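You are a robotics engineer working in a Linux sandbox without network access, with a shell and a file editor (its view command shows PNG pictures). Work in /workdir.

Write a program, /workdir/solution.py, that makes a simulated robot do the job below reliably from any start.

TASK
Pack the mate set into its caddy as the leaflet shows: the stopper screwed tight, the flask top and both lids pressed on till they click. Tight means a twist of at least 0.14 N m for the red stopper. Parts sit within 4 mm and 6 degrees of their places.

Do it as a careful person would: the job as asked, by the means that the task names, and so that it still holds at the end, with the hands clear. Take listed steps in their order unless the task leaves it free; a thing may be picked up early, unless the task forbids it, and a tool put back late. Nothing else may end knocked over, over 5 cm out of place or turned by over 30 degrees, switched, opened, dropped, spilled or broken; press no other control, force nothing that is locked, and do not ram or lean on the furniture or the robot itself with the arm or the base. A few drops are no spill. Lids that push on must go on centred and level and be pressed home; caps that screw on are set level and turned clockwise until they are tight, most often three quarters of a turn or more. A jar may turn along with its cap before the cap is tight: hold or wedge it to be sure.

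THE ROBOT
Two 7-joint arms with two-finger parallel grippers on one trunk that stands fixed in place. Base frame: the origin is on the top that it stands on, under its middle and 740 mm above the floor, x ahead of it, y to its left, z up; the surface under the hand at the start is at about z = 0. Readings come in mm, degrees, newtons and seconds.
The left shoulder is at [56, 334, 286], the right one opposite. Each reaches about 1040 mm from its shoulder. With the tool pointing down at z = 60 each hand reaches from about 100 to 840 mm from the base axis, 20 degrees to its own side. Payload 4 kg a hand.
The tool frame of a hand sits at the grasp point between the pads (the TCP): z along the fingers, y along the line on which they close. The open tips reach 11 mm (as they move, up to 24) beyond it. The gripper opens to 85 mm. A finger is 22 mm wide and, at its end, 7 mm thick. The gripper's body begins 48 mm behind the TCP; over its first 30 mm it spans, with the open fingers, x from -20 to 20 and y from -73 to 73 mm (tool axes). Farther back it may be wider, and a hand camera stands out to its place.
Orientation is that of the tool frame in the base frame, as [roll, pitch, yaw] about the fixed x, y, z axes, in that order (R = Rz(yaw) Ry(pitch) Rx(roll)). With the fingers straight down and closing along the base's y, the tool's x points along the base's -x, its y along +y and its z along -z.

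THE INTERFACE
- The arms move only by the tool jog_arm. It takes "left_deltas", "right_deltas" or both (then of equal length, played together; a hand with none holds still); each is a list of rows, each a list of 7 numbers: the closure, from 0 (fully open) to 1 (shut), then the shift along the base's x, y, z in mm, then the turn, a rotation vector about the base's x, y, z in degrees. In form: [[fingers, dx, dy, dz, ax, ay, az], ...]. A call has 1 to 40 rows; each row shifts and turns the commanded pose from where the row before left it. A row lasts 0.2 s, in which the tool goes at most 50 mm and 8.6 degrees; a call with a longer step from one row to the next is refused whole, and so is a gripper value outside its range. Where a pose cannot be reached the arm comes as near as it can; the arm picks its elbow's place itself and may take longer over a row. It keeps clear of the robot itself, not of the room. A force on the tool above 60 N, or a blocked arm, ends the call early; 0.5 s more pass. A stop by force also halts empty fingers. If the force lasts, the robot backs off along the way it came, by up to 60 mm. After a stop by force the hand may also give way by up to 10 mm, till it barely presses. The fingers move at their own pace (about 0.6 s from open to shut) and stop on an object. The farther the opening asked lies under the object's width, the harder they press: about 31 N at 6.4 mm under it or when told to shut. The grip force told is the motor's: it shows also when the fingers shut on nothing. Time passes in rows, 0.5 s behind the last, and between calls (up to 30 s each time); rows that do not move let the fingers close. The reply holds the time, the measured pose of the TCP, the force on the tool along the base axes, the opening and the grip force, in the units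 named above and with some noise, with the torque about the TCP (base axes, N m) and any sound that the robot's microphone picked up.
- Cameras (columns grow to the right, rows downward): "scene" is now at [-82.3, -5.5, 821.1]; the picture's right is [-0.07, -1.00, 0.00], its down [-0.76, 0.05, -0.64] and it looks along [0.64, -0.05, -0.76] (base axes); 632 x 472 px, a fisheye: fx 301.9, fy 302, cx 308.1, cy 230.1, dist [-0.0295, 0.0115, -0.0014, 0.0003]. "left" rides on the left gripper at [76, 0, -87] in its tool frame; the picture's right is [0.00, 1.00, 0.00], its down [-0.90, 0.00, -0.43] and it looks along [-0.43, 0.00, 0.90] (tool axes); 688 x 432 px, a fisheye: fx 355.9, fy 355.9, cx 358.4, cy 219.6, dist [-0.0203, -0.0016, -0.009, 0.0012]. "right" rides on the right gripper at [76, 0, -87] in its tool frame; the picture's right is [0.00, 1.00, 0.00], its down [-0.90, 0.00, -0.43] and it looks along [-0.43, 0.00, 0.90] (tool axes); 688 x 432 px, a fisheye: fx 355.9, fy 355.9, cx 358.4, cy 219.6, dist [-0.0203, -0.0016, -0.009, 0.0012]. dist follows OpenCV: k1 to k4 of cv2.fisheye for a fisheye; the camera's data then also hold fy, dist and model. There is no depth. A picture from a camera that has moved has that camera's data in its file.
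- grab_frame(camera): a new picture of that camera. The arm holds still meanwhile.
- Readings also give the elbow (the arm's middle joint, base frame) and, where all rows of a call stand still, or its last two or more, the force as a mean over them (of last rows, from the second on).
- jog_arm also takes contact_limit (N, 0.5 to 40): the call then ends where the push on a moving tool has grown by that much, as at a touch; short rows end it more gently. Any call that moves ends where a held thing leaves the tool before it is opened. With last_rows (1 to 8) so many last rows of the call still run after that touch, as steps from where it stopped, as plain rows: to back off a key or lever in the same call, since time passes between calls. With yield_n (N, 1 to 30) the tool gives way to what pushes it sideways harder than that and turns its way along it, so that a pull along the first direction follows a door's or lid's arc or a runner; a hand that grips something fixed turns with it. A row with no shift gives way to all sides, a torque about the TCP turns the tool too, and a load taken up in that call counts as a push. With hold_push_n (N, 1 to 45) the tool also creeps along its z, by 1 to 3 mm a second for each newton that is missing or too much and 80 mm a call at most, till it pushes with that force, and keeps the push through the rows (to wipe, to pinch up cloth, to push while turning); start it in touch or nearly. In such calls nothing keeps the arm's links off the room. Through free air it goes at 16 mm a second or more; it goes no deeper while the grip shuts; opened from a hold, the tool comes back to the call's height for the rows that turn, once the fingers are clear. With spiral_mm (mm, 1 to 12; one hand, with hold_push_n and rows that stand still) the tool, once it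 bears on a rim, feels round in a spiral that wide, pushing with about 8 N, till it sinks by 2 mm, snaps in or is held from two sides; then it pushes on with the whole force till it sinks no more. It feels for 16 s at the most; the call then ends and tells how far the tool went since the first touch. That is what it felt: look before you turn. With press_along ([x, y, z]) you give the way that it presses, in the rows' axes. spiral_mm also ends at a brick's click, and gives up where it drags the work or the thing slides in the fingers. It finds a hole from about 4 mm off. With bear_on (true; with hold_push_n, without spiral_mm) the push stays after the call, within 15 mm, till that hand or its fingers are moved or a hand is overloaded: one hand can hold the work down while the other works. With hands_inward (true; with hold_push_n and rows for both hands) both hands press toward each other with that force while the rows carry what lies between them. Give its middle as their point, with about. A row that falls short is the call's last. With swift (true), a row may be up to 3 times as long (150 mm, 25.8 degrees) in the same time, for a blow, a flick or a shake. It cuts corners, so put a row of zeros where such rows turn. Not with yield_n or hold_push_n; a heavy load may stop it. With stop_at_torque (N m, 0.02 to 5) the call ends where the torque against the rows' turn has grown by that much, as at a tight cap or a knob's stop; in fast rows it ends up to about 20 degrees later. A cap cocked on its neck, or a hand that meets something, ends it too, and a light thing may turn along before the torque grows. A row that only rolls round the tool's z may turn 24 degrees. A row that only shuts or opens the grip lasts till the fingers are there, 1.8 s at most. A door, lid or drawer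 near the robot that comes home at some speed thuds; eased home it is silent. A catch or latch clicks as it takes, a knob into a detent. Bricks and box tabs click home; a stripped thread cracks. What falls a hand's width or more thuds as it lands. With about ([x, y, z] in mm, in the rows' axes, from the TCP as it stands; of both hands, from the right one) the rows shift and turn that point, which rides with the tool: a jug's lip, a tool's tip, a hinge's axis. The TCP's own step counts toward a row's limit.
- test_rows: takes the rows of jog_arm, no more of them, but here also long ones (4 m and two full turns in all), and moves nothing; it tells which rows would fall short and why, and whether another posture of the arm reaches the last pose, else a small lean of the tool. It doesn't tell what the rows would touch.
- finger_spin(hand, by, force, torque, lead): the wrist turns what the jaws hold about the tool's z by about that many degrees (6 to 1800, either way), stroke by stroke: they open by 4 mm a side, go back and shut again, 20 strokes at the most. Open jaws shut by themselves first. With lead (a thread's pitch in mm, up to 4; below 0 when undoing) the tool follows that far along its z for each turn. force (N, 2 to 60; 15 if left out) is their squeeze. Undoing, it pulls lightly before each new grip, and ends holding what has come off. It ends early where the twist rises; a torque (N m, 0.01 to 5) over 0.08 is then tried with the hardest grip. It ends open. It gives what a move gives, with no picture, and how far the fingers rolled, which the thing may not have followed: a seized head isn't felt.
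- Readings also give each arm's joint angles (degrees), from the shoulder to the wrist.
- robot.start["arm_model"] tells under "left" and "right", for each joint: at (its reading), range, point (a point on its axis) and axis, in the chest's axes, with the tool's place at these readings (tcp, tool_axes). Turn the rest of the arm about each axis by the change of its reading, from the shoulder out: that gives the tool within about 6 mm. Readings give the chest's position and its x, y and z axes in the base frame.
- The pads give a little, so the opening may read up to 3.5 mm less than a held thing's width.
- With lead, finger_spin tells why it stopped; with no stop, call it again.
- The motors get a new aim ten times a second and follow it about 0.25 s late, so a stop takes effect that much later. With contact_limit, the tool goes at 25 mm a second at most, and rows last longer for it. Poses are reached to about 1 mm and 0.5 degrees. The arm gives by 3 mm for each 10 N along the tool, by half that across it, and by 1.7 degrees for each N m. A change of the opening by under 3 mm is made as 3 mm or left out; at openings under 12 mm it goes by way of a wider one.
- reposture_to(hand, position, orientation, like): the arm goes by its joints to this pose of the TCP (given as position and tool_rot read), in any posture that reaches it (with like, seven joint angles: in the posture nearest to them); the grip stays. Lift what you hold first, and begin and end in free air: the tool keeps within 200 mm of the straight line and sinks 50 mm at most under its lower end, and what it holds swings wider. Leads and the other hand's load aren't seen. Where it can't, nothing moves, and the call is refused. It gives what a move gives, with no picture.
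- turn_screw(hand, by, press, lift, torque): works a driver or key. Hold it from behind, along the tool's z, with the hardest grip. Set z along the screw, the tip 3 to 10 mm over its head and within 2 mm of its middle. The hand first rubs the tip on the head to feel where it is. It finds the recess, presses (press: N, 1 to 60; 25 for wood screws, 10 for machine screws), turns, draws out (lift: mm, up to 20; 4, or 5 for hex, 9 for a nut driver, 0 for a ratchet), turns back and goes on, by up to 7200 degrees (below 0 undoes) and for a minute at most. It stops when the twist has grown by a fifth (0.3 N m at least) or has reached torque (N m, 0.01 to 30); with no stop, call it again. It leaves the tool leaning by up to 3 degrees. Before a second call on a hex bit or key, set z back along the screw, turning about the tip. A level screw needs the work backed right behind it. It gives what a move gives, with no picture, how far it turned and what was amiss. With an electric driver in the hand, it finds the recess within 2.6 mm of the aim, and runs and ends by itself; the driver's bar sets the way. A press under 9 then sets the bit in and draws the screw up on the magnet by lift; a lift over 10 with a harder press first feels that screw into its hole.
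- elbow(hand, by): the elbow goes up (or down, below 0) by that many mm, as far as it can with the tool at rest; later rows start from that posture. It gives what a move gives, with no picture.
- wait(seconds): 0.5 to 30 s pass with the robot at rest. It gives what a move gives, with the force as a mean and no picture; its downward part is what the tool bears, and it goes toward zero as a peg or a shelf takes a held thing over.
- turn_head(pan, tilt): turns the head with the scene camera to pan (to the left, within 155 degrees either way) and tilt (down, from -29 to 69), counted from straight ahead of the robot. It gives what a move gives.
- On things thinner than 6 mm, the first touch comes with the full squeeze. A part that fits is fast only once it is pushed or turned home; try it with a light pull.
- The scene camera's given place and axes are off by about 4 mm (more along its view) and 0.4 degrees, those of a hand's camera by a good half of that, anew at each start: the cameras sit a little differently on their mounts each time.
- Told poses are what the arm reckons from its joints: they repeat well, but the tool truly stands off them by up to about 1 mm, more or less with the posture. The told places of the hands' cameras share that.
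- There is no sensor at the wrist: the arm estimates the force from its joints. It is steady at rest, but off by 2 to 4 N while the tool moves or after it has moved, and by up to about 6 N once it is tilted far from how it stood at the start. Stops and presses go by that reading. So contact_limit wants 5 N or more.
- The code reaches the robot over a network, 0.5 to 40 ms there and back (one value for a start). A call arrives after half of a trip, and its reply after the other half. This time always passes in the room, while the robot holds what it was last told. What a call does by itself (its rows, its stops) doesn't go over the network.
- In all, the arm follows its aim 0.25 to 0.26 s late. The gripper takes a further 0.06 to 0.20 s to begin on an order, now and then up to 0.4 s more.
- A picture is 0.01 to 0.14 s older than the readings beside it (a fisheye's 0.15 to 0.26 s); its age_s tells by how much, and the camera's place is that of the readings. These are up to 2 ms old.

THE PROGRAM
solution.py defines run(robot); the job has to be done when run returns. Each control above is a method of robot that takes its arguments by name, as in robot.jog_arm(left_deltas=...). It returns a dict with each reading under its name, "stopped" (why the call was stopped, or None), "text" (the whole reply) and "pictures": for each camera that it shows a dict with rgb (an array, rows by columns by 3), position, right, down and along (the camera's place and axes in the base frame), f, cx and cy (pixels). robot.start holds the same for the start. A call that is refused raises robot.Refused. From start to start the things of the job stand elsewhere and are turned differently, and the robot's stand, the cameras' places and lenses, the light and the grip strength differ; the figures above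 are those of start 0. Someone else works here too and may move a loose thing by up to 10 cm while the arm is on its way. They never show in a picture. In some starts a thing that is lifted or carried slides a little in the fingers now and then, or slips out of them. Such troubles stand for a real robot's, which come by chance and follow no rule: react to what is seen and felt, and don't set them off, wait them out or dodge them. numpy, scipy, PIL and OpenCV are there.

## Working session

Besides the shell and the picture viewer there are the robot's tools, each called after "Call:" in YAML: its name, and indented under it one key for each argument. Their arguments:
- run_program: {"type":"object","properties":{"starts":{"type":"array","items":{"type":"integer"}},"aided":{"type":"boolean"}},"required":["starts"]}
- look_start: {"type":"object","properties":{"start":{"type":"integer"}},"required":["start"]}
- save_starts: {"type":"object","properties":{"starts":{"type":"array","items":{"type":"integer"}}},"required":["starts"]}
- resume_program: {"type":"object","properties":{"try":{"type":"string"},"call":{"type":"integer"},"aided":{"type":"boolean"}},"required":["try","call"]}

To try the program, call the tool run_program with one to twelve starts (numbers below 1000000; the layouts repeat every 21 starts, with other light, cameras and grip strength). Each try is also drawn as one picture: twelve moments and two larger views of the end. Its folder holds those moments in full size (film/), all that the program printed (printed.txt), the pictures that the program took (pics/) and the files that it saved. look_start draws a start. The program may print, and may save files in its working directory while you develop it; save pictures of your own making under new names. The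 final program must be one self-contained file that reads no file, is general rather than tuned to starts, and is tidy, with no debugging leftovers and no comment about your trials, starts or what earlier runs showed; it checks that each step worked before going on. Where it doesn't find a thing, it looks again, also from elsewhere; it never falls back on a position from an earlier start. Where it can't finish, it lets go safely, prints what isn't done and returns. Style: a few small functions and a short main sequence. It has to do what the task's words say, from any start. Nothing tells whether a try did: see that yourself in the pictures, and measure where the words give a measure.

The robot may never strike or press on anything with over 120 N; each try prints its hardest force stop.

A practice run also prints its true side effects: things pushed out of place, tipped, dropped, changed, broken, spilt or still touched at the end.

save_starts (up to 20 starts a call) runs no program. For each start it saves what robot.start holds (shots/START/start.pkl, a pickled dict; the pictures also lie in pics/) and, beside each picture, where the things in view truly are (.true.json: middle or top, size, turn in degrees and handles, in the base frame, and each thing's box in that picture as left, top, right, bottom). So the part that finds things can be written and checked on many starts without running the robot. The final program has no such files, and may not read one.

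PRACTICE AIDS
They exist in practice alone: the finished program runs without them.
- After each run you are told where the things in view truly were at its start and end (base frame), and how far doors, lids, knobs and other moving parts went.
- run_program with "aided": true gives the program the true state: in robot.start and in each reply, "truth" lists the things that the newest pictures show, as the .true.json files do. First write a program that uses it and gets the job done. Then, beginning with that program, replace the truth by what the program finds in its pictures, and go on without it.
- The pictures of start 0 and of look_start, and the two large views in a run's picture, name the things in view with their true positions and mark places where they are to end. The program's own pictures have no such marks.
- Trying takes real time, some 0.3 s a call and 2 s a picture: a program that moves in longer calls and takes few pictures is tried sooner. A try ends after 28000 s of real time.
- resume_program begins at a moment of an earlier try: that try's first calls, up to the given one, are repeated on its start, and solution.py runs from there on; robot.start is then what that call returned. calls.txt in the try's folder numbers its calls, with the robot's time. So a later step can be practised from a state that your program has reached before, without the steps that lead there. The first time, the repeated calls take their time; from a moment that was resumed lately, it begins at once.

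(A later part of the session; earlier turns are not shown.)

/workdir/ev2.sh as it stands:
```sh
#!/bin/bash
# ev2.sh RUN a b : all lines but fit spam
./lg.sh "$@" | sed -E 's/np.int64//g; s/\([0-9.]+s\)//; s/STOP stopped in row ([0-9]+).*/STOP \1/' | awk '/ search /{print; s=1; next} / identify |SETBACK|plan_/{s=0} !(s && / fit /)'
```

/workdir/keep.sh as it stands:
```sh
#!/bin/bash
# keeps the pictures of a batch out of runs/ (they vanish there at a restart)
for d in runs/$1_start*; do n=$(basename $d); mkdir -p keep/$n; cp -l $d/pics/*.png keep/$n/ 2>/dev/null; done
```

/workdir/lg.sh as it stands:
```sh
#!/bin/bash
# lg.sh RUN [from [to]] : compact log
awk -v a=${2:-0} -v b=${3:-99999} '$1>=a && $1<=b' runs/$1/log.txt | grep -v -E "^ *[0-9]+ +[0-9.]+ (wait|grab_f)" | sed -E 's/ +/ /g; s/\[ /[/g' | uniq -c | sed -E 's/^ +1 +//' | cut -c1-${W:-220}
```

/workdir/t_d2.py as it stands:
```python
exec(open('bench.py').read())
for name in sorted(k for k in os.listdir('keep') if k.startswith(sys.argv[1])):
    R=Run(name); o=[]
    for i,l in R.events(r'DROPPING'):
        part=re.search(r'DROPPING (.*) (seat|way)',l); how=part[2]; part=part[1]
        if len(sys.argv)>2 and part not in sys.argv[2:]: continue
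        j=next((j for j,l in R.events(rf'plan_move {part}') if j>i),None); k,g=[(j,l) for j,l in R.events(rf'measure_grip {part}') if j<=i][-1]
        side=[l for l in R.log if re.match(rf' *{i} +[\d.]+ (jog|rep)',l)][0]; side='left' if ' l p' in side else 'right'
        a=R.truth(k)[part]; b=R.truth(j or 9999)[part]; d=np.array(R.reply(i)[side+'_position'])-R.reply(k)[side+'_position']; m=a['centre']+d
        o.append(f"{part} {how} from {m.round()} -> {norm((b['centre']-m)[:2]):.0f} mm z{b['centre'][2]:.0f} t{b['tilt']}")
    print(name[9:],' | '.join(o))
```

Call:
run_program:
  starts: [126,127,128,129,130,131,132,133,134,135,136,137]
  aided: true

```text
start 126: the program ran to its end; ended at 1420 s after 699 calls; force stops 0; side effects: none; picture: runs/035_start126/film.png
truly, at the start (base frame, mm): mate caddy middle [537.0, 64.0, 23.0], turned -70.0 degrees; blue flask middle [185.0, -81.0, 91.0], turned -81.0 degrees; green yerba tin middle [733.0, 331.0, 58.0], turned 45.0 degrees; white sugar tin middle [824.0, 487.0, 22.0], turned -47.0 degrees; small gourd middle [350.0, -20.0, 47.0], turned -38.0 degrees; metal straw middle [654.0, 379.0, 92.0], turned 45.0 degrees; straw brush middle [696.0, 417.0, 83.0], turned 45.0 degrees; red stopper middle [394.0, -230.0, 18.0], turned 47.0 degrees; flask top middle [414.0, -82.0, 35.0], turned -56.0 degrees; green tin lid middle [863.0, 338.0, 22.0], turned 170.0 degrees; white tin lid middle [663.0, 174.0, 14.0], turned 131.0 degrees; flask board middle [316.0, -90.0, 4.0], turned 42.0 degrees; mate set leaflet middle [341.0, 342.0, 133.0], turned 54.0 degrees
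truly, at the end (base frame, mm): mate caddy middle [537.0, 64.0, 23.0], turned -70.0 degrees; blue flask middle [507.0, 169.0, 95.0], turned -77.0 degrees; green yerba tin middle [538.0, 101.0, 62.0], turned 29.0 degrees; white sugar tin middle [564.0, 41.0, 55.0], turned -25.0 degrees; small gourd middle [578.0, -30.0, 51.0], turned 145.0 degrees; metal straw middle [501.0, 52.0, 96.0], turned 2.0 degrees; straw brush middle [521.0, -5.0, 87.0], turned 5.0 degrees; flask top middle [507.0, 169.0, 179.0], turned -13.0 degrees; green tin lid middle [538.0, 101.0, 116.0], turned -108.0 degrees; white tin lid middle [564.0, 41.0, 101.0], turned 111.0 degrees; mate set leaflet middle [341.0, 343.0, 133.0], turned 54.0 degrees
drops {'flask': 'way', 'gourd': 'way', 'green tin': 'seat'}
Setback: the flask slipped out of the fingers
Setback: the flask top isn't where it was
Setback: the green tin slipped out of the fingers
Setback: the gourd slipped out of the fingers
Setback: the brush doesn't seem to sit right
The mate set is packed.
clock 1420 real 2512 cpu 228 calls 699 pics 126 MB 232

start 127: the program ran to its end; ended at 1742 s after 853 calls; force stops 0; side effects: none; picture: runs/035_start127/film.png
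truly, at the start (base frame, mm): mate caddy middle [538.0, -187.0, 23.0], turned -49.0 degrees; blue flask middle [298.0, -574.0, 29.0], turned -82.0 degrees; green yerba tin middle [506.0, 31.0, 58.0], turned 174.0 degrees; white sugar tin middle [503.0, 148.0, 51.0], turned -95.0 degrees; small gourd middle [482.0, -429.0, 47.0], turned 38.0 degrees; metal straw middle [445.0, 91.0, 92.0], turned 87.0 degrees; straw brush middle [451.0, 148.0, 83.0], turned 86.0 degrees; red stopper middle [667.0, -559.0, 18.0], turned -69.0 degrees; flask top middle [559.0, -539.0, 35.0], turned -147.0 degrees; green tin lid middle [654.0, 202.0, 19.0], turned -10.0 degrees; white tin lid middle [599.0, 29.0, 22.0], turned -30.0 degrees; tin board middle [531.0, 116.0, 19.0], turned 87.0 degrees; flask board middle [527.0, -508.0, 4.0], turned 94.0 degrees; mate set leaflet middle [263.0, -223.0, 133.0], turned 88.0 degrees
truly, at the end (base frame, mm): mate caddy middle [538.0, -188.0, 23.0], turned -49.0 degrees; blue flask middle [474.0, -101.0, 95.0], turned -167.0 degrees; green yerba tin middle [524.0, -153.0, 62.0], turned 153.0 degrees; white sugar tin middle [570.0, -201.0, 55.0], turned 83.0 degrees; small gourd middle [608.0, -261.0, 51.0], turned 55.0 degrees; metal straw middle [507.0, -211.0, 96.0], turned 57.0 degrees; straw brush middle [547.0, -257.0, 87.0], turned 114.0 degrees; flask top middle [474.0, -101.0, 179.0], turned -102.0 degrees; green tin lid middle [524.0, -153.0, 116.0], turned -55.0 degrees; white tin lid middle [570.0, -201.0, 101.0], turned -40.0 degrees; sky-blue t-shirt middle [384.0, -773.0, 32.0], its own corners (two of the hem, then the upper outer ends) [[380.0, -694.0, 1.0], [388.0, -766.0, 1.0], [286.0, -822.0, 1.0], [461.0, -718.0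, 1.0]], the middle of its top edge [362.0, -857.0, 5.0], 20% lying open
drops {'brush': 'seat', 'white tin': 'seat', 'stopper': 'way'}
Setback: the stopper isn't where it was
Setback: the stopper slipped out of the fingers
Setback: the white tin slipped out of the fingers
Setback: the white tin isn't where it was
Setback: the brush slipped out of the fingers
Setback: the brush doesn't go in
Setback: the brush doesn't go in
Setback: the brush doesn't seem to sit right
Setback: the brush doesn't go in
Setback: the brush doesn't go in
Setback: the brush doesn't go in
The mate set is packed.
clock 1742 real 3349 cpu 263 calls 853 pics 162 MB 246

start 128: the program ran to its end; ended at 1430 s after 684 calls; force stops 0; side effects: none; picture: runs/035_start128/film.png
truly, at the start (base frame, mm): mate caddy middle [520.0, 238.0, 23.0], turned -40.0 degrees; blue flask middle [812.0, 180.0, 91.0], turned -145.0 degrees; green yerba tin middle [287.0, 183.0, 58.0], turned 175.0 degrees; white sugar tin middle [76.0, 186.0, 22.0], turned -93.0 degrees; small gourd middle [652.0, 73.0, 31.0], turned 117.0 degrees; metal straw middle [259.0, 105.0, 92.0], turned 175.0 degrees; straw brush middle [202.0, 113.0, 83.0], turned 175.0 degrees; red stopper middle [741.0, 252.0, 23.0], turned 97.0 degrees; flask top middle [952.0, 285.0, 31.0], turned 159.0 degrees; green tin lid middle [241.0, 271.0, 22.0], turned 139.0 degrees; white tin lid middle [323.0, 267.0, 22.0], turned -102.0 degrees; mate set leaflet middle [412.0, -86.0, 133.0], turned 171.0 degrees; tin board middle [237.0, 192.0, 19.0], turned 175.0 degrees
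truly, at the end (base frame, mm): mate caddy middle [520.0, 238.0, 23.0], turned -40.0 degrees; blue flask middle [442.0, 313.0, 95.0], turned -72.0 degrees; green yerba tin middle [500.0, 271.0, 62.0], turned 105.0 degrees; white sugar tin middle [553.0, 231.0, 55.0], turned 113.0 degrees; small gourd middle [602.0, 177.0, 51.0], turned 128.0 degrees; metal straw middle [494.0, 209.0, 96.0], turned 61.0 degrees; straw brush middle [538.0, 171.0, 87.0], turned -128.0 degrees; flask top middle [442.0, 313.0, 179.0], turned 91.0 degrees; green tin lid middle [500.0, 271.0, 116.0], turned 53.0 degrees; white tin lid middle [554.0, 231.0, 101.0], turned -114.0 degrees
drops {'brush': 'way', 'stopper': 'way', 'gourd': 'seat'}
Setback: the stopper slipped out of the fingers
Setback: the gourd slipped out of the fingers
Setback: the brush slipped out of the fingers
Setback: the brush isn't where it was
The mate set is packed.
clock 1430 real 2519 cpu 252 calls 684 pics 126 MB 266

start 129: the program ran to its end; ended at 1576 s after 821 calls; force stops 0; side effects: mt stopper on the floor; picture: runs/035_start129/film.png
truly, at the start (base frame, mm): mate caddy middle [594.0, -208.0, 23.0], turned -103.0 degrees; blue flask middle [617.0, -435.0, 91.0], turned 120.0 degrees; green yerba tin middle [425.0, -68.0, 50.0], turned -6.0 degrees; white sugar tin middle [516.0, 283.0, 22.0], turned -6.0 degrees; small gourd middle [393.0, -416.0, 44.0], turned -101.0 degrees; metal straw middle [445.0, 80.0, 92.0], turned 90.0 degrees; straw brush middle [448.0, 137.0, 83.0], turned 90.0 degrees; red stopper middle [568.0, -538.0, 23.0], turned 94.0 degrees; flask top middle [663.0, -576.0, 31.0], turned 134.0 degrees; green tin lid middle [632.0, 222.0, 19.0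], turned 100.0 degrees; white tin lid middle [509.0, 41.0, 22.0], turned 179.0 degrees; tin board middle [530.0, 110.0, 19.0], turned 90.0 degrees; flask board middle [530.0, -490.0, 4.0], turned 90.0 degrees; mate set leaflet middle [248.0, -215.0, 133.0], turned 89.0 degrees
truly, at the end (base frame, mm): mate caddy middle [594.0, -208.0, 23.0], turned -103.0 degrees; blue flask middle [627.0, -105.0, 95.0], turned 154.0 degrees; green yerba tin middle [615.0, -175.0, 62.0], turned -24.0 degrees; white sugar tin middle [603.0, -241.0, 55.0], turned -168.0 degrees; small gourd middle [577.0, -308.0, 51.0], turned 159.0 degrees; metal straw middle [557.0, -198.0, 96.0], turned 174.0 degrees; straw brush middle [542.0, -255.0, 87.0], turned 55.0 degrees; flask top middle [627.0, -105.0, 179.0], turned 172.0 degrees; green tin lid middle [615.0, -175.0, 116.0], turned 2.0 degrees; white tin lid middle [603.0, -184.0, 131.0], turned 158.0 degrees; sky-blue t-shirt middle [384.0, -773.0, 32.0], its own corners (two of the hem, then the upper outer ends) [[380.0, -694.0, 1.0], [388.0, -766.0, 1.0], [286.0, -822.0, 1.0], [461.0, -718.0, 1.0]], the middle of its top edge [362.0, -857.0, 5.0], 20% lying open
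drops {'stopper': 'way', 'straw': 'way', 'white lid': 'way'}
Setback: the stopper slipped out of the fingers
Setback: the stopper isn't where it was
Setback: the stopper isn't where it was
Setback: the stopper isn't where it was
SKIPPED stopper
Setback: the white lid slipped out of the fingers
Setback: the white lid isn't where it was
Setback: the white lid isn't where it was
Setback: the white lid isn't where it was
SKIPPED white lid
Setback: the straw slipped out of the fingers
Setback: the brush doesn't seem to sit right
The mate set is packed.
clock 1576 real 2633 cpu 284 calls 821 pics 172 MB 267

start 130: the program ran to its end; ended at 1667 s after 826 calls; force stops 0; side effects: none; picture: runs/035_start130/film.png
truly, at the start (base frame, mm): mate caddy middle [436.0, -15.0, 23.0], turned 30.0 degrees; blue flask middle [357.0, -374.0, 91.0], turned -131.0 degrees; green yerba tin middle [401.0, 239.0, 58.0], turned 8.0 degrees; white sugar tin middle [402.0, 356.0, 51.0], turned -145.0 degrees; small gourd middle [339.0, -223.0, 47.0], turned 79.0 degrees; metal straw middle [341.0, 306.0, 92.0], turned 80.0 degrees; straw brush middle [353.0, 362.0, 83.0], turned 80.0 degrees; red stopper middle [543.0, -280.0, 23.0], turned 18.0 degrees; flask top middle [473.0, -378.0, 35.0], turned 90.0 degrees; green tin lid middle [562.0, 402.0, 19.0], turned 46.0 degrees; white tin lid middle [498.0, 198.0, 20.0], turned -54.0 degrees; tin board middle [430.0, 321.0, 19.0], turned 80.0 degrees; flask board middle [427.0, -287.0, 4.0], turned 84.0 degrees; mate set leaflet middle [164.0, 48.0, 133.0], turned 91.0 degrees
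truly, at the end (base frame, mm): mate caddy middle [436.0, -16.0, 23.0], turned 30.0 degrees; blue flask middle [339.0, -64.0, 95.0], turned -94.0 degrees; green yerba tin middle [399.0, -22.0, 62.0], turned 151.0 degrees; white sugar tin middle [454.0, 13.0, 55.0], turned -46.0 degrees; small gourd middle [522.0, 42.0, 51.0], turned -178.0 degrees; metal straw middle [454.0, -49.0, 96.0], turned 41.0 degrees; straw brush middle [638.0, 108.0, 3.0], turned -144.0 degrees; flask top middle [339.0, -64.0, 179.0], turned 144.0 degrees; green tin lid middle [399.0, -22.0, 116.0], turned -98.0 degrees; white tin lid middle [454.0, 13.0, 101.0], turned 42.0 degrees; sky-blue t-shirt middle [284.0, -573.0, 32.0], its own corners (two of the hem, then the upper outer ends) [[280.0, -494.0, 1.0], [288.0, -566.0, 1.0], [186.0, -622.0, 1.0], [361.0, -518.0, 1.0]], the middle of its top edge [262.0, -657.0, 5.0], 20% lying open
drops {'brush': 'way', 'white lid': 'seat', 'green lid': 'seat'}
Setback: the green lid slipped out of the fingers
Setback: the white lid slipped out of the fingers
Setback: the brush slipped out of the fingers
Setback: the brush isn't where it was
Setback: the brush isn't where it was
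Setback: the brush isn't where it was
SKIPPED brush
The mate set is packed.
clock 1667 real 2851 cpu 259 calls 826 pics 166 MB 279

start 131: the program ran to its end; ended at 983 s after 456 calls; force stops 0; side effects: none; picture: runs/035_start131/film.png
truly, at the start (base frame, mm): mate caddy middle [433.0, -37.0, 23.0], turned -148.0 degrees; blue flask middle [758.0, -276.0, 91.0], turned -112.0 degrees; green yerba tin middle [261.0, 170.0, 58.0], turned 49.0 degrees; white sugar tin middle [-25.0, 141.0, 22.0], turned -135.0 degrees; small gourd middle [555.0, -303.0, 47.0], turned 23.0 degrees; metal straw middle [190.0, 87.0, 92.0], turned 138.0 degrees; straw brush middle [149.0, 127.0, 83.0], turned 138.0 degrees; red stopper middle [696.0, -236.0, 23.0], turned 22.0 degrees; flask top middle [714.0, -145.0, 33.0], turned -119.0 degrees; green tin lid middle [385.0, 179.0, 18.0], turned 120.0 degrees; white tin lid middle [228.0, 26.0, 20.0], turned 108.0 degrees; mate set leaflet middle [268.0, -256.0, 133.0], turned 136.0 degrees; tin board middle [225.0, 170.0, 19.0], turned 138.0 degrees; flask board middle [670.0, -270.0, 4.0], turned 153.0 degrees
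truly, at the end (base frame, mm): mate caddy middle [433.0, -37.0, 23.0], turned -148.0 degrees; blue flask middle [528.0, 13.0, 95.0], turned -69.0 degrees; green yerba tin middle [261.0, 170.0, 58.0], turned 49.0 degrees; white sugar tin middle [-25.0, 141.0, 22.0], turned -135.0 degrees; small gourd middle [555.0, -303.0, 47.0], turned 23.0 degrees; metal straw middle [190.0, 87.0, 92.0], turned 138.0 degrees; straw brush middle [149.0, 127.0, 83.0], turned 138.0 degrees; red stopper middle [528.0, 13.0, 179.0], turned 20.0 degrees; flask top middle [365.0, 70.0, 27.0], turned -135.0 degrees; green tin lid middle [385.0, 179.0, 18.0], turned 120.0 degrees; white tin lid middle [228.0, 26.0, 20.0], turned 108.0 degrees
drops {'stopper': 'way', 'flask top': 'way', 'green tin': 'way'}
Setback: the stopper slipped out of the fingers
Setback: the flask top slipped out of the fingers
Setback: the flask top doesn't go in
Setback: the flask top doesn't go in
Setback: the flask top doesn't go in
Setback: the flask top doesn't go in
Setback: the flask top doesn't go in
Setback: the flask top doesn't go in
Setback: the flask top doesn't go in
Not done: flask top, white tin, green tin, green lid, white lid, gourd, straw, brush
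clock 983 real 1895 cpu 102 calls 456 pics 85 MB 236

start 132: the program ran to its end; ended at 1757 s after 897 calls; force stops 0; side effects: mt top on the floor; picture: runs/035_start132/film.png
truly, at the start (base frame, mm): mate caddy middle [615.0, -215.0, 23.0], turned -110.0 degrees; blue flask middle [685.0, -704.0, 29.0], turned 17.0 degrees; green yerba tin middle [456.0, -48.0, 50.0], turned 48.0 degrees; white sugar tin middle [523.0, 194.0, 51.0], turned 44.0 degrees; small gourd middle [390.0, -494.0, 43.0], turned -37.0 degrees; metal straw middle [464.0, 90.0, 92.0], turned 88.0 degrees; straw brush middle [469.0, 147.0, 83.0], turned 88.0 degrees; red stopper middle [490.0, -451.0, 23.0], turned 146.0 degrees; flask top middle [664.0, -434.0, 32.0], turned -92.0 degrees; green tin lid middle [646.0, 226.0, 20.0], turned -2.0 degrees; white tin lid middle [599.0, 96.0, 22.0], turned 43.0 degrees; flask board middle [530.0, -490.0, 4.0], turned 90.0 degrees; mate set leaflet middle [257.0, -215.0, 133.0], turned 93.0 degrees; tin board middle [550.0, 117.0, 19.0], turned 88.0 degrees; sky-blue t-shirt middle [384.0, -773.0, 32.0], its own corners (two of the hem, then the upper outer ends) [[380.0, -694.0, 1.0], [388.0, -766.0, 1.0], [286.0, -822.0, 1.0], [461.0, -718.0, 1.0]], the middle of its top edge [362.0, -857.0, 5.0], 20% lying open
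truly, at the end (base frame, mm): mate caddy middle [615.0, -215.0, 23.0], turned -110.0 degrees; blue flask middle [660.0, -116.0, 95.0], turned 112.0 degrees; green yerba tin middle [639.0, -185.0, 62.0], turned -1.0 degrees; white sugar tin middle [620.0, -248.0, 55.0], turned -121.0 degrees; small gourd middle [586.0, -312.0, 51.0], turned -3.0 degrees; metal straw middle [580.0, -200.0, 96.0], turned 62.0 degrees; straw brush middle [561.0, -256.0, 87.0], turned -65.0 degrees; red stopper middle [660.0, -116.0, 179.0], turned 0.0 degrees; green tin lid middle [639.0, -185.0, 116.0], turned -47.0 degrees; white tin lid middle [620.0, -248.0, 101.0], turned 71.0 degrees; sky-blue t-shirt middle [384.0, -773.0, 32.0], its own corners (two of the hem, then the upper outer ends) [[380.0, -694.0, 1.0], [388.0, -766.0, 1.0], [286.0, -822.0, 1.0], [461.0, -718.0, 1.0]], the middle of its top edge [362.0, -857.0, 5.0], 20% lying open
drops {'brush': 'seat', 'green lid': 'seat', 'white tin': 'seat'}
Setback: the flask top slipped out of the fingers
Setback: the flask top isn't where it was
Setback: the flask top isn't where it was
Setback: the flask top isn't where it was
SKIPPED flask top
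Setback: the white tin isn't where it was
Setback: the white tin slipped out of the fingers
Setback: the green lid slipped out of the fingers
Setback: the brush slipped out of the fingers
Setback: the brush doesn't seem to sit right
Setback: the brush doesn't seem to sit right
The mate set is packed.
clock 1757 real 2979 cpu 270 calls 897 pics 174 MB 255

start 133: the program ran to its end; ended at 1462 s after 726 calls; force stops 0; side effects: none; picture: runs/035_start133/film.png
truly, at the start (base frame, mm): mate caddy middle [509.0, -72.0, 23.0], turned -115.0 degrees; blue flask middle [655.0, -376.0, 91.0], turned 69.0 degrees; green yerba tin middle [415.0, 104.0, 50.0], turned -47.0 degrees; white sugar tin middle [215.0, 185.0, 51.0], turned -62.0 degrees; small gourd middle [530.0, -333.0, 43.0], turned 172.0 degrees; metal straw middle [176.0, 94.0, 92.0], turned 128.0 degrees; straw brush middle [143.0, 141.0, 83.0], turned 127.0 degrees; red stopper middle [591.0, -253.0, 23.0], turned 91.0 degrees; flask top middle [755.0, -277.0, 35.0], turned 30.0 degrees; green tin lid middle [105.0, 196.0, 22.0], turned -64.0 degrees; white tin lid middle [320.0, 205.0, 22.0], turned -4.0 degrees; flask board middle [650.0, -255.0, 4.0], turned 135.0 degrees; mate set leaflet middle [226.0, -210.0, 133.0], turned 140.0 degrees; tin board middle [225.0, 170.0, 19.0], turned 128.0 degrees
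truly, at the end (base frame, mm): mate caddy middle [510.0, -72.0, 23.0], turned -115.0 degrees; blue flask middle [563.0, 24.0, 95.0], turned 110.0 degrees; green yerba tin middle [537.0, -45.0, 62.0], turned 174.0 degrees; white sugar tin middle [512.0, -106.0, 55.0], turned -115.0 degrees; small gourd middle [472.0, -167.0, 51.0], turned -139.0 degrees; metal straw middle [475.0, -53.0, 96.0], turned 177.0 degrees; straw brush middle [451.0, -108.0, 87.0], turned 66.0 degrees; flask top middle [563.0, 24.0, 179.0], turned 70.0 degrees; green tin lid middle [537.0, -45.0, 116.0], turned -113.0 degrees; white tin lid middle [512.0, -106.0, 101.0], turned -41.0 degrees
drops {'green tin': 'seat', 'straw': 'seat', 'brush': 'seat'}
Setback: the green tin slipped out of the fingers
Setback: the straw slipped out of the fingers
Setback: the straw isn't where it was
Setback: the straw doesn't seem to sit right
Setback: the brush slipped out of the fingers
The mate set is packed.
clock 1462 real 2586 cpu 274 calls 726 pics 140 MB 280

start 134: the program ran to its end; ended at 1457 s after 784 calls; force stops 0; side effects: mt stopper on the floor; picture: runs/035_start134/film.png
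truly, at the start (base frame, mm): mate caddy middle [552.0, 258.0, 23.0], turned 178.0 degrees; blue flask middle [455.0, -23.0, 91.0], turned -108.0 degrees; green yerba tin middle [455.0, 531.0, 58.0], turned -108.0 degrees; white sugar tin middle [491.0, 775.0, 22.0], turned 3.0 degrees; small gourd middle [456.0, 73.0, 47.0], turned 3.0 degrees; metal straw middle [429.0, 582.0, 92.0], turned 90.0 degrees; straw brush middle [431.0, 639.0, 83.0], turned 90.0 degrees; red stopper middle [555.0, 86.0, 23.0], turned 0.0 degrees; flask top middle [541.0, -90.0, 35.0], turned -23.0 degrees; green tin lid middle [661.0, 723.0, 14.0], turned -168.0 degrees; white tin lid middle [602.0, 530.0, 22.0], turned -117.0 degrees; sky-blue t-shirt middle [384.0, -273.0, 32.0], its own corners (two of the hem, then the upper outer ends) [[380.0, -194.0, 1.0], [388.0, -266.0, 1.0], [286.0, -322.0, 1.0], [461.0, -218.0, 1.0]], the middle of its top edge [362.0, -357.0, 5.0], 20% lying open; tin board middle [514.0, 612.0, 19.0], turned 90.0 degrees; mate set leaflet middle [246.0, 383.0, 133.0], turned 87.0 degrees
truly, at the end (base frame, mm): mate caddy middle [552.0, 258.0, 23.0], turned 178.0 degrees; blue flask middle [660.0, 247.0, 95.0], turned -77.0 degrees; green yerba tin middle [589.0, 244.0, 62.0], turned 24.0 degrees; white sugar tin middle [522.0, 244.0, 55.0], turned -146.0 degrees; small gourd middle [450.0, 256.0, 51.0], turned 22.0 degrees; metal straw middle [560.0, 298.0, 96.0], turned 54.0 degrees; straw brush middle [497.0, 298.0, 87.0], turned 90.0 degrees; flask top middle [660.0, 247.0, 179.0], turned 15.0 degrees; green tin lid middle [589.0, 244.0, 116.0], turned 153.0 degrees; white tin lid middle [522.0, 244.0, 101.0], turned 70.0 degrees; mate set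 leaflet middle [246.0, 383.0, 133.0], turned 87.0 degrees
drops {'flask': 'way', 'white lid': 'seat', 'brush': 'seat'}
Setback: the flask slipped out of the fingers
Setback: the stopper slipped out of the fingers
Setback: the stopper isn't where it was
Setback: the stopper isn't where it was
Setback: the stopper isn't where it was
SKIPPED stopper
Setback: the white tin slipped out of the fingers
Setback: the white tin doesn't seem to sit right
Setback: the white lid slipped out of the fingers
Setback: the brush slipped out of the fingers
The mate set is packed.
clock 1457 real 2437 cpu 241 calls 784 pics 158 MB 252

start 135: the program ran to its end; ended at 461 s after 201 calls; force stops 0; side effects: none; picture: runs/035_start135/film.png
truly, at the start (base frame, mm): mate caddy middle [543.0, 200.0, 23.0], turned -152.0 degrees; blue flask middle [932.0, 230.0, 91.0], turned 142.0 degrees; green yerba tin middle [334.0, 140.0, 58.0], turned -115.0 degrees; white sugar tin middle [188.0, 279.0, 51.0], turned 94.0 degrees; small gourd middle [772.0, 203.0, 47.0], turned 89.0 degrees; metal straw middle [270.0, 95.0, 92.0], turned -180.0 degrees; straw brush middle [213.0, 98.0, 83.0], turned 180.0 degrees; red stopper middle [846.0, 265.0, 23.0], turned -60.0 degrees; flask top middle [752.0, 300.0, 31.0], turned -173.0 degrees; green tin lid middle [136.0, 102.0, 21.0], turned 74.0 degrees; white tin lid middle [309.0, 220.0, 22.0], turned 14.0 degrees; mate set leaflet middle [484.0, -104.0, 133.0], turned -168.0 degrees; tin board middle [240.0, 180.0, 19.0], turned -180.0 degrees
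truly, at the end (base frame, mm): mate caddy middle [543.0, 200.0, 23.0], turned -152.0 degrees; blue flask middle [642.0, 243.0, 95.0], turned 81.0 degrees; green yerba tin middle [334.0, 140.0, 58.0], turned -115.0 degrees; white sugar tin middle [188.0, 279.0, 51.0], turned 94.0 degrees; small gourd middle [772.0, 203.0, 47.0], turned 89.0 degrees; metal straw middle [270.0, 95.0, 92.0], turned -180.0 degrees; straw brush middle [213.0, 98.0, 83.0], turned 180.0 degrees; red stopper middle [711.0, 271.0, 15.0], turned -69.0 degrees; flask top middle [756.0, 302.0, 31.0], turned -173.0 degrees; green tin lid middle [136.0, 102.0, 21.0], turned 74.0 degrees; white tin lid middle [309.0, 220.0, 22.0], turned 14.0 degrees
drops {'straw': 'seat', 'stopper': 'way', 'white tin': 'seat'}
Setback: the stopper slipped out of the fingers
Setback: no grasp brings the stopper to its place
Setback: no grasp brings the stopper to its place
Setback: no grasp brings the stopper to its place
Setback: no grasp brings the stopper to its place
Setback: no grasp brings the stopper to its place
Setback: no grasp brings the stopper to its place
Setback: no grasp brings the stopper to its place
Not done: stopper, flask top, white tin, green tin, green lid, white lid, gourd, straw, brush
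clock 461 real 798 cpu 151 calls 201 pics 45 MB 218

start 136: the program ran to its end; ended at 992 s after 439 calls; force stops 0; side effects: none; picture: runs/035_start136/film.png
truly, at the start (base frame, mm): mate caddy middle [606.0, 193.0, 23.0], turned -91.0 degrees; blue flask middle [922.0, -41.0, 29.0], turned -179.0 degrees; green yerba tin middle [417.0, 259.0, 50.0], turned -171.0 degrees; white sugar tin middle [145.0, 93.0, 51.0], turned 34.0 degrees; small gourd middle [749.0, 98.0, 47.0], turned -176.0 degrees; metal straw middle [265.0, 116.0, 92.0], turned -179.0 degrees; straw brush middle [207.0, 118.0, 83.0], turned -179.0 degrees; red stopper middle [869.0, 152.0, 23.0], turned 99.0 degrees; flask top middle [775.0, 319.0, 31.0], turned -92.0 degrees; green tin lid middle [139.0, 252.0, 22.0], turned 107.0 degrees; white tin lid middle [405.0, 82.0, 14.0], turned 44.0 degrees; mate set leaflet middle [458.0, -104.0, 133.0], turned 169.0 degrees; tin board middle [234.0, 201.0, 19.0], turned -179.0 degrees
truly, at the end (base frame, mm): mate caddy middle [606.0, 193.0, 23.0], turned -91.0 degrees; blue flask middle [615.0, 301.0, 95.0], turned -148.0 degrees; green yerba tin middle [417.0, 259.0, 50.0], turned -171.0 degrees; white sugar tin middle [145.0, 93.0, 51.0], turned 34.0 degrees; small gourd middle [704.0, 98.0, 42.0], turned -161.0 degrees; metal straw middle [265.0, 116.0, 92.0], turned -179.0 degrees; straw brush middle [207.0, 118.0, 83.0], turned -179.0 degrees; red stopper middle [615.0, 301.0, 179.0], turned -76.0 degrees; flask top middle [487.0, 111.0, 27.0], turned -46.0 degrees; green tin lid middle [139.0, 252.0, 22.0], turned 107.0 degrees; white tin lid middle [405.0, 82.0, 14.0], turned 44.0 degrees
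drops {'green lid': 'way', 'white lid': 'way', 'flask top': 'seat'}
Setback: the flask top slipped out of the fingers
Setback: the flask top isn't where it was
Setback: the flask top isn't where it was
Setback: the flask top isn't where it was
Setback: the flask top isn't where it was
Setback: the flask top doesn't go in
Setback: the flask top doesn't go in
Setback: the flask top doesn't go in
Not done: flask top, white tin, green tin, green lid, white lid, gourd, straw, brush
clock 992 real 1769 cpu 156 calls 439 pics 84 MB 253

start 137: the program ran to its end; ended at 1405 s after 694 calls; force stops 0; side effects: none; picture: runs/035_start137/film.png
truly, at the start (base frame, mm): mate caddy middle [548.0, 147.0, 23.0], turned -72.0 degrees; blue flask middle [204.0, -40.0, 91.0], turned 46.0 degrees; green yerba tin middle [677.0, 315.0, 58.0], turned -113.0 degrees; white sugar tin middle [799.0, 521.0, 22.0], turned 132.0 degrees; small gourd middle [317.0, 23.0, 47.0], turned -72.0 degrees; metal straw middle [654.0, 378.0, 92.0], turned 45.0 degrees; straw brush middle [696.0, 417.0, 83.0], turned 45.0 degrees; red stopper middle [425.0, -22.0, 17.0], turned -16.0 degrees; flask top middle [472.0, -117.0, 31.0], turned 102.0 degrees; green tin lid middle [793.0, 394.0, 22.0], turned -42.0 degrees; white tin lid middle [786.0, 246.0, 22.0], turned -150.0 degrees; mate set leaflet middle [336.0, 327.0, 133.0], turned 44.0 degrees; flask board middle [311.0, -85.0, 4.0], turned 45.0 degrees; tin board middle [735.0, 339.0, 19.0], turned 45.0 degrees
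truly, at the end (base frame, mm): mate caddy middle [548.0, 147.0, 23.0], turned -72.0 degrees; blue flask middle [522.0, 252.0, 95.0], turned 97.0 degrees; green yerba tin middle [549.0, 185.0, 62.0], turned -114.0 degrees; white sugar tin middle [573.0, 124.0, 55.0], turned 161.0 degrees; small gourd middle [585.0, 52.0, 51.0], turned -87.0 degrees; metal straw middle [511.0, 137.0, 96.0], turned 20.0 degrees; straw brush middle [530.0, 78.0, 87.0], turned 18.0 degrees; flask top middle [522.0, 252.0, 179.0], turned 143.0 degrees; green tin lid middle [549.0, 185.0, 116.0], turned -1.0 degrees; white tin lid middle [573.0, 124.0, 101.0], turned -55.0 degrees; mate set leaflet middle [336.0, 327.0, 133.0], turned 44.0 degrees
drops {'white lid': 'seat', 'flask': 'way', 'gourd': 'seat'}
Setback: the flask slipped out of the fingers
Setback: the white lid slipped out of the fingers
Setback: the gourd slipped out of the fingers
The mate set is packed.
clock 1405 real 2497 cpu 224 calls 694 pics 127 MB 241
```

```bash
cd /workdir && ./keep.sh 035; for n in 132 134; do a=$(grep -E "SETBACK the (flask top|stopper) slipped" runs/035_start$n/log.txt | head -1 | awk '{print $1}'); W=150 ./ev2.sh 035_start$n $((a-5)) $a | grep -v " fit "; done; python3 t_d2.py 035 | cut -c1-260
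```

```text
229 526.8 jog_ar move>pick>reach_for>slide r p[665.1 -433. 104.1] F[0. -1. -0.6] w76.0
230 529.6 jog_ar move>pick>reach_for>slide r p[665. -433.9 53. ] F[0.2 -0.7 1.7] w76.0
231 531.1 jog_ar move>pick>reach_for>fingers r p[665.1 -433.9 53.5] F[0.5 -0.8 1.8] w57.6
232 532.8 jog_ar pack>move>pick>slide r p[665.2 -433.8 104.1] F[-0.3 -1.3 -2.6] w13.1 STOP 6
232 532.8 SETBACK the flask top slipped out of the fingers
173 327.1 jog_ar move>pick>reach_for>slide l p[554.3 85.4 45.2] F[-0.8 0.2 -0.8] w53.2
174 328.6 jog_ar move>pick>reach_for>fingers l p[555.1 85.3 45.1] F[-1.4 0.5 1. ] w35.6
175 330.4 jog_ar pack>move>pick>slide l p[555. 85.7 95.5] F[-0.6 -0.8 -0.5] w35.6
177 331.4 measure_grip stopper share 0.80 grip [-1.1 0.1 38.8] was [-0.4 0. 38. ] tilted 1.0 [554.2 86.8 70.9] T1 err[-0.8 0.8 -2.1] t0 
178 333.6 repost _travel>travel>_hop>hop l p[613.4 145.4 190.6] F[-1. 2.1 3.5] w0.0 q[18 42 -2 66 2 71 40] STOP stopped (left hand): the held thing le
178 333.6 SETBACK the stopper slipped out of the fingers
126 flask way from [434.  94. 230.] -> 155 mm z29 t90 | green tin seat from [535. 102. 150.] -> 2 mm z62 t0 | gourd way from [528. -45. 154.] -> 179 mm z40 t98
127 stopper way from [ 585. -188.  239.] -> 136 mm z18 t93 | white tin seat from [ 569. -201.  143.] -> 81 mm z41 t129 | brush seat from [ 545. -256.  166.] -> 180 mm z11 t94
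128 stopper way from [536. 300. 239.] -> 243 mm z18 t93 | gourd seat from [602. 178. 121.] -> 1 mm z51 t0 | brush way from [326. 140. 179.] -> 110 mm z6 t89
129 stopper way from [ 623. -160.  264.] -> 1292 mm z-725 t180 | white lid way from [ 595. -167.  269.] -> 19 mm z131 t16 | straw way from [525. -53. 192.] -> 113 mm z6 t90
130 green lid seat from [394. -28. 166.] -> 83 mm z20 t130 | white lid seat from [456.  24. 168.] -> 182 mm z14 t0 | brush way from [511. 100. 222.] -> 127 mm z3 t94
131 stopper way from [551. -17. 248.] -> 87 mm z18 t71 | flask top way from [551. -11. 273.] -> 59 mm z27 t180
132 white tin seat from [ 618. -247.  119.] -> 23 mm z67 t86 | green lid seat from [ 639. -183.  150.] -> 143 mm z14 t0 | brush seat from [ 557. -252.  180.] -> 198 mm z14 t89
133 green tin seat from [538. -48. 130.] -> 12 mm z81 t27 | straw seat from [476. -53. 154.] -> 82 mm z52 t90 | brush seat from [ 448. -108.  157.] -> 4 mm z87 t5
134 flask way from [602. 126. 204.] -> 14 mm z83 t0 | white lid seat from [521. 245.  83.] -> 296 mm z22 t0 | brush seat from [493. 301. 108.] -> 343 mm z83 t3
135 stopper way from [674. 249. 248.] -> 43 mm z15 t180
136 flask top seat from [616. 296. 269.] -> 236 mm z35 t180
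137 flask way from [440.  97. 224.] -> 14 mm z83 t0 | white lid seat from [573. 125. 164.] -> 84 mm z15 t139 | gourd seat from [584.  52. 113.] -> 1 mm z51 t0
```

```bash
cd /workdir; ls; wc -l src/*.py
```

```text
__pycache__
bench.py
build.sh
data
devwrap.py
dropwrap.py
ds.py
ed.py
ev.sh
ev2.sh
fake.py
keep
keep.sh
lg.sh
lib.py
mkreplay.py
mont.py
old
par.sh
pics
runs
shots
sim.py
solution.py
src
start0
t_100.py
t_103.py
t_103b.py
t_103c.py
t_a.py
t_b.py
t_band.py
t_cloth.py
t_col.py
t_d2.py
t_dbg.py
t_drops.py
t_far.py
t_far2.py
t_fit.py
t_grip0.py
t_grip1.py
t_grip2.py
t_id.py
t_id2.py
t_lean.py
t_lid.py
t_mc.py
t_mc2.py
t_mg.py
t_mkworld.py
t_moved.py
t_opt.py
t_plan.py
t_prof.py
t_prof2.py
t_r2.py
t_route.py
t_show.py
t_slide.py
t_slide2.py
t_snap.py
t_straw.py
t_straw2.py
t_straw3.py
t_straw4.py
t_straw5.py
t_surv.py
t_surv2.py
t_tab.py
t_thin.py
t_v.py
t_wb.py
truthtab.py
v
x_brush.py
  105 src/a_geom.py
   91 src/b_arm.py
  271 src/d_parts.py
  164 src/e_vision.py
  139 src/f_search.py
  252 src/g_motion.py
  286 src/h_cell.py
  205 src/i_plan.py
  349 src/j_steps.py
 1862 total
```

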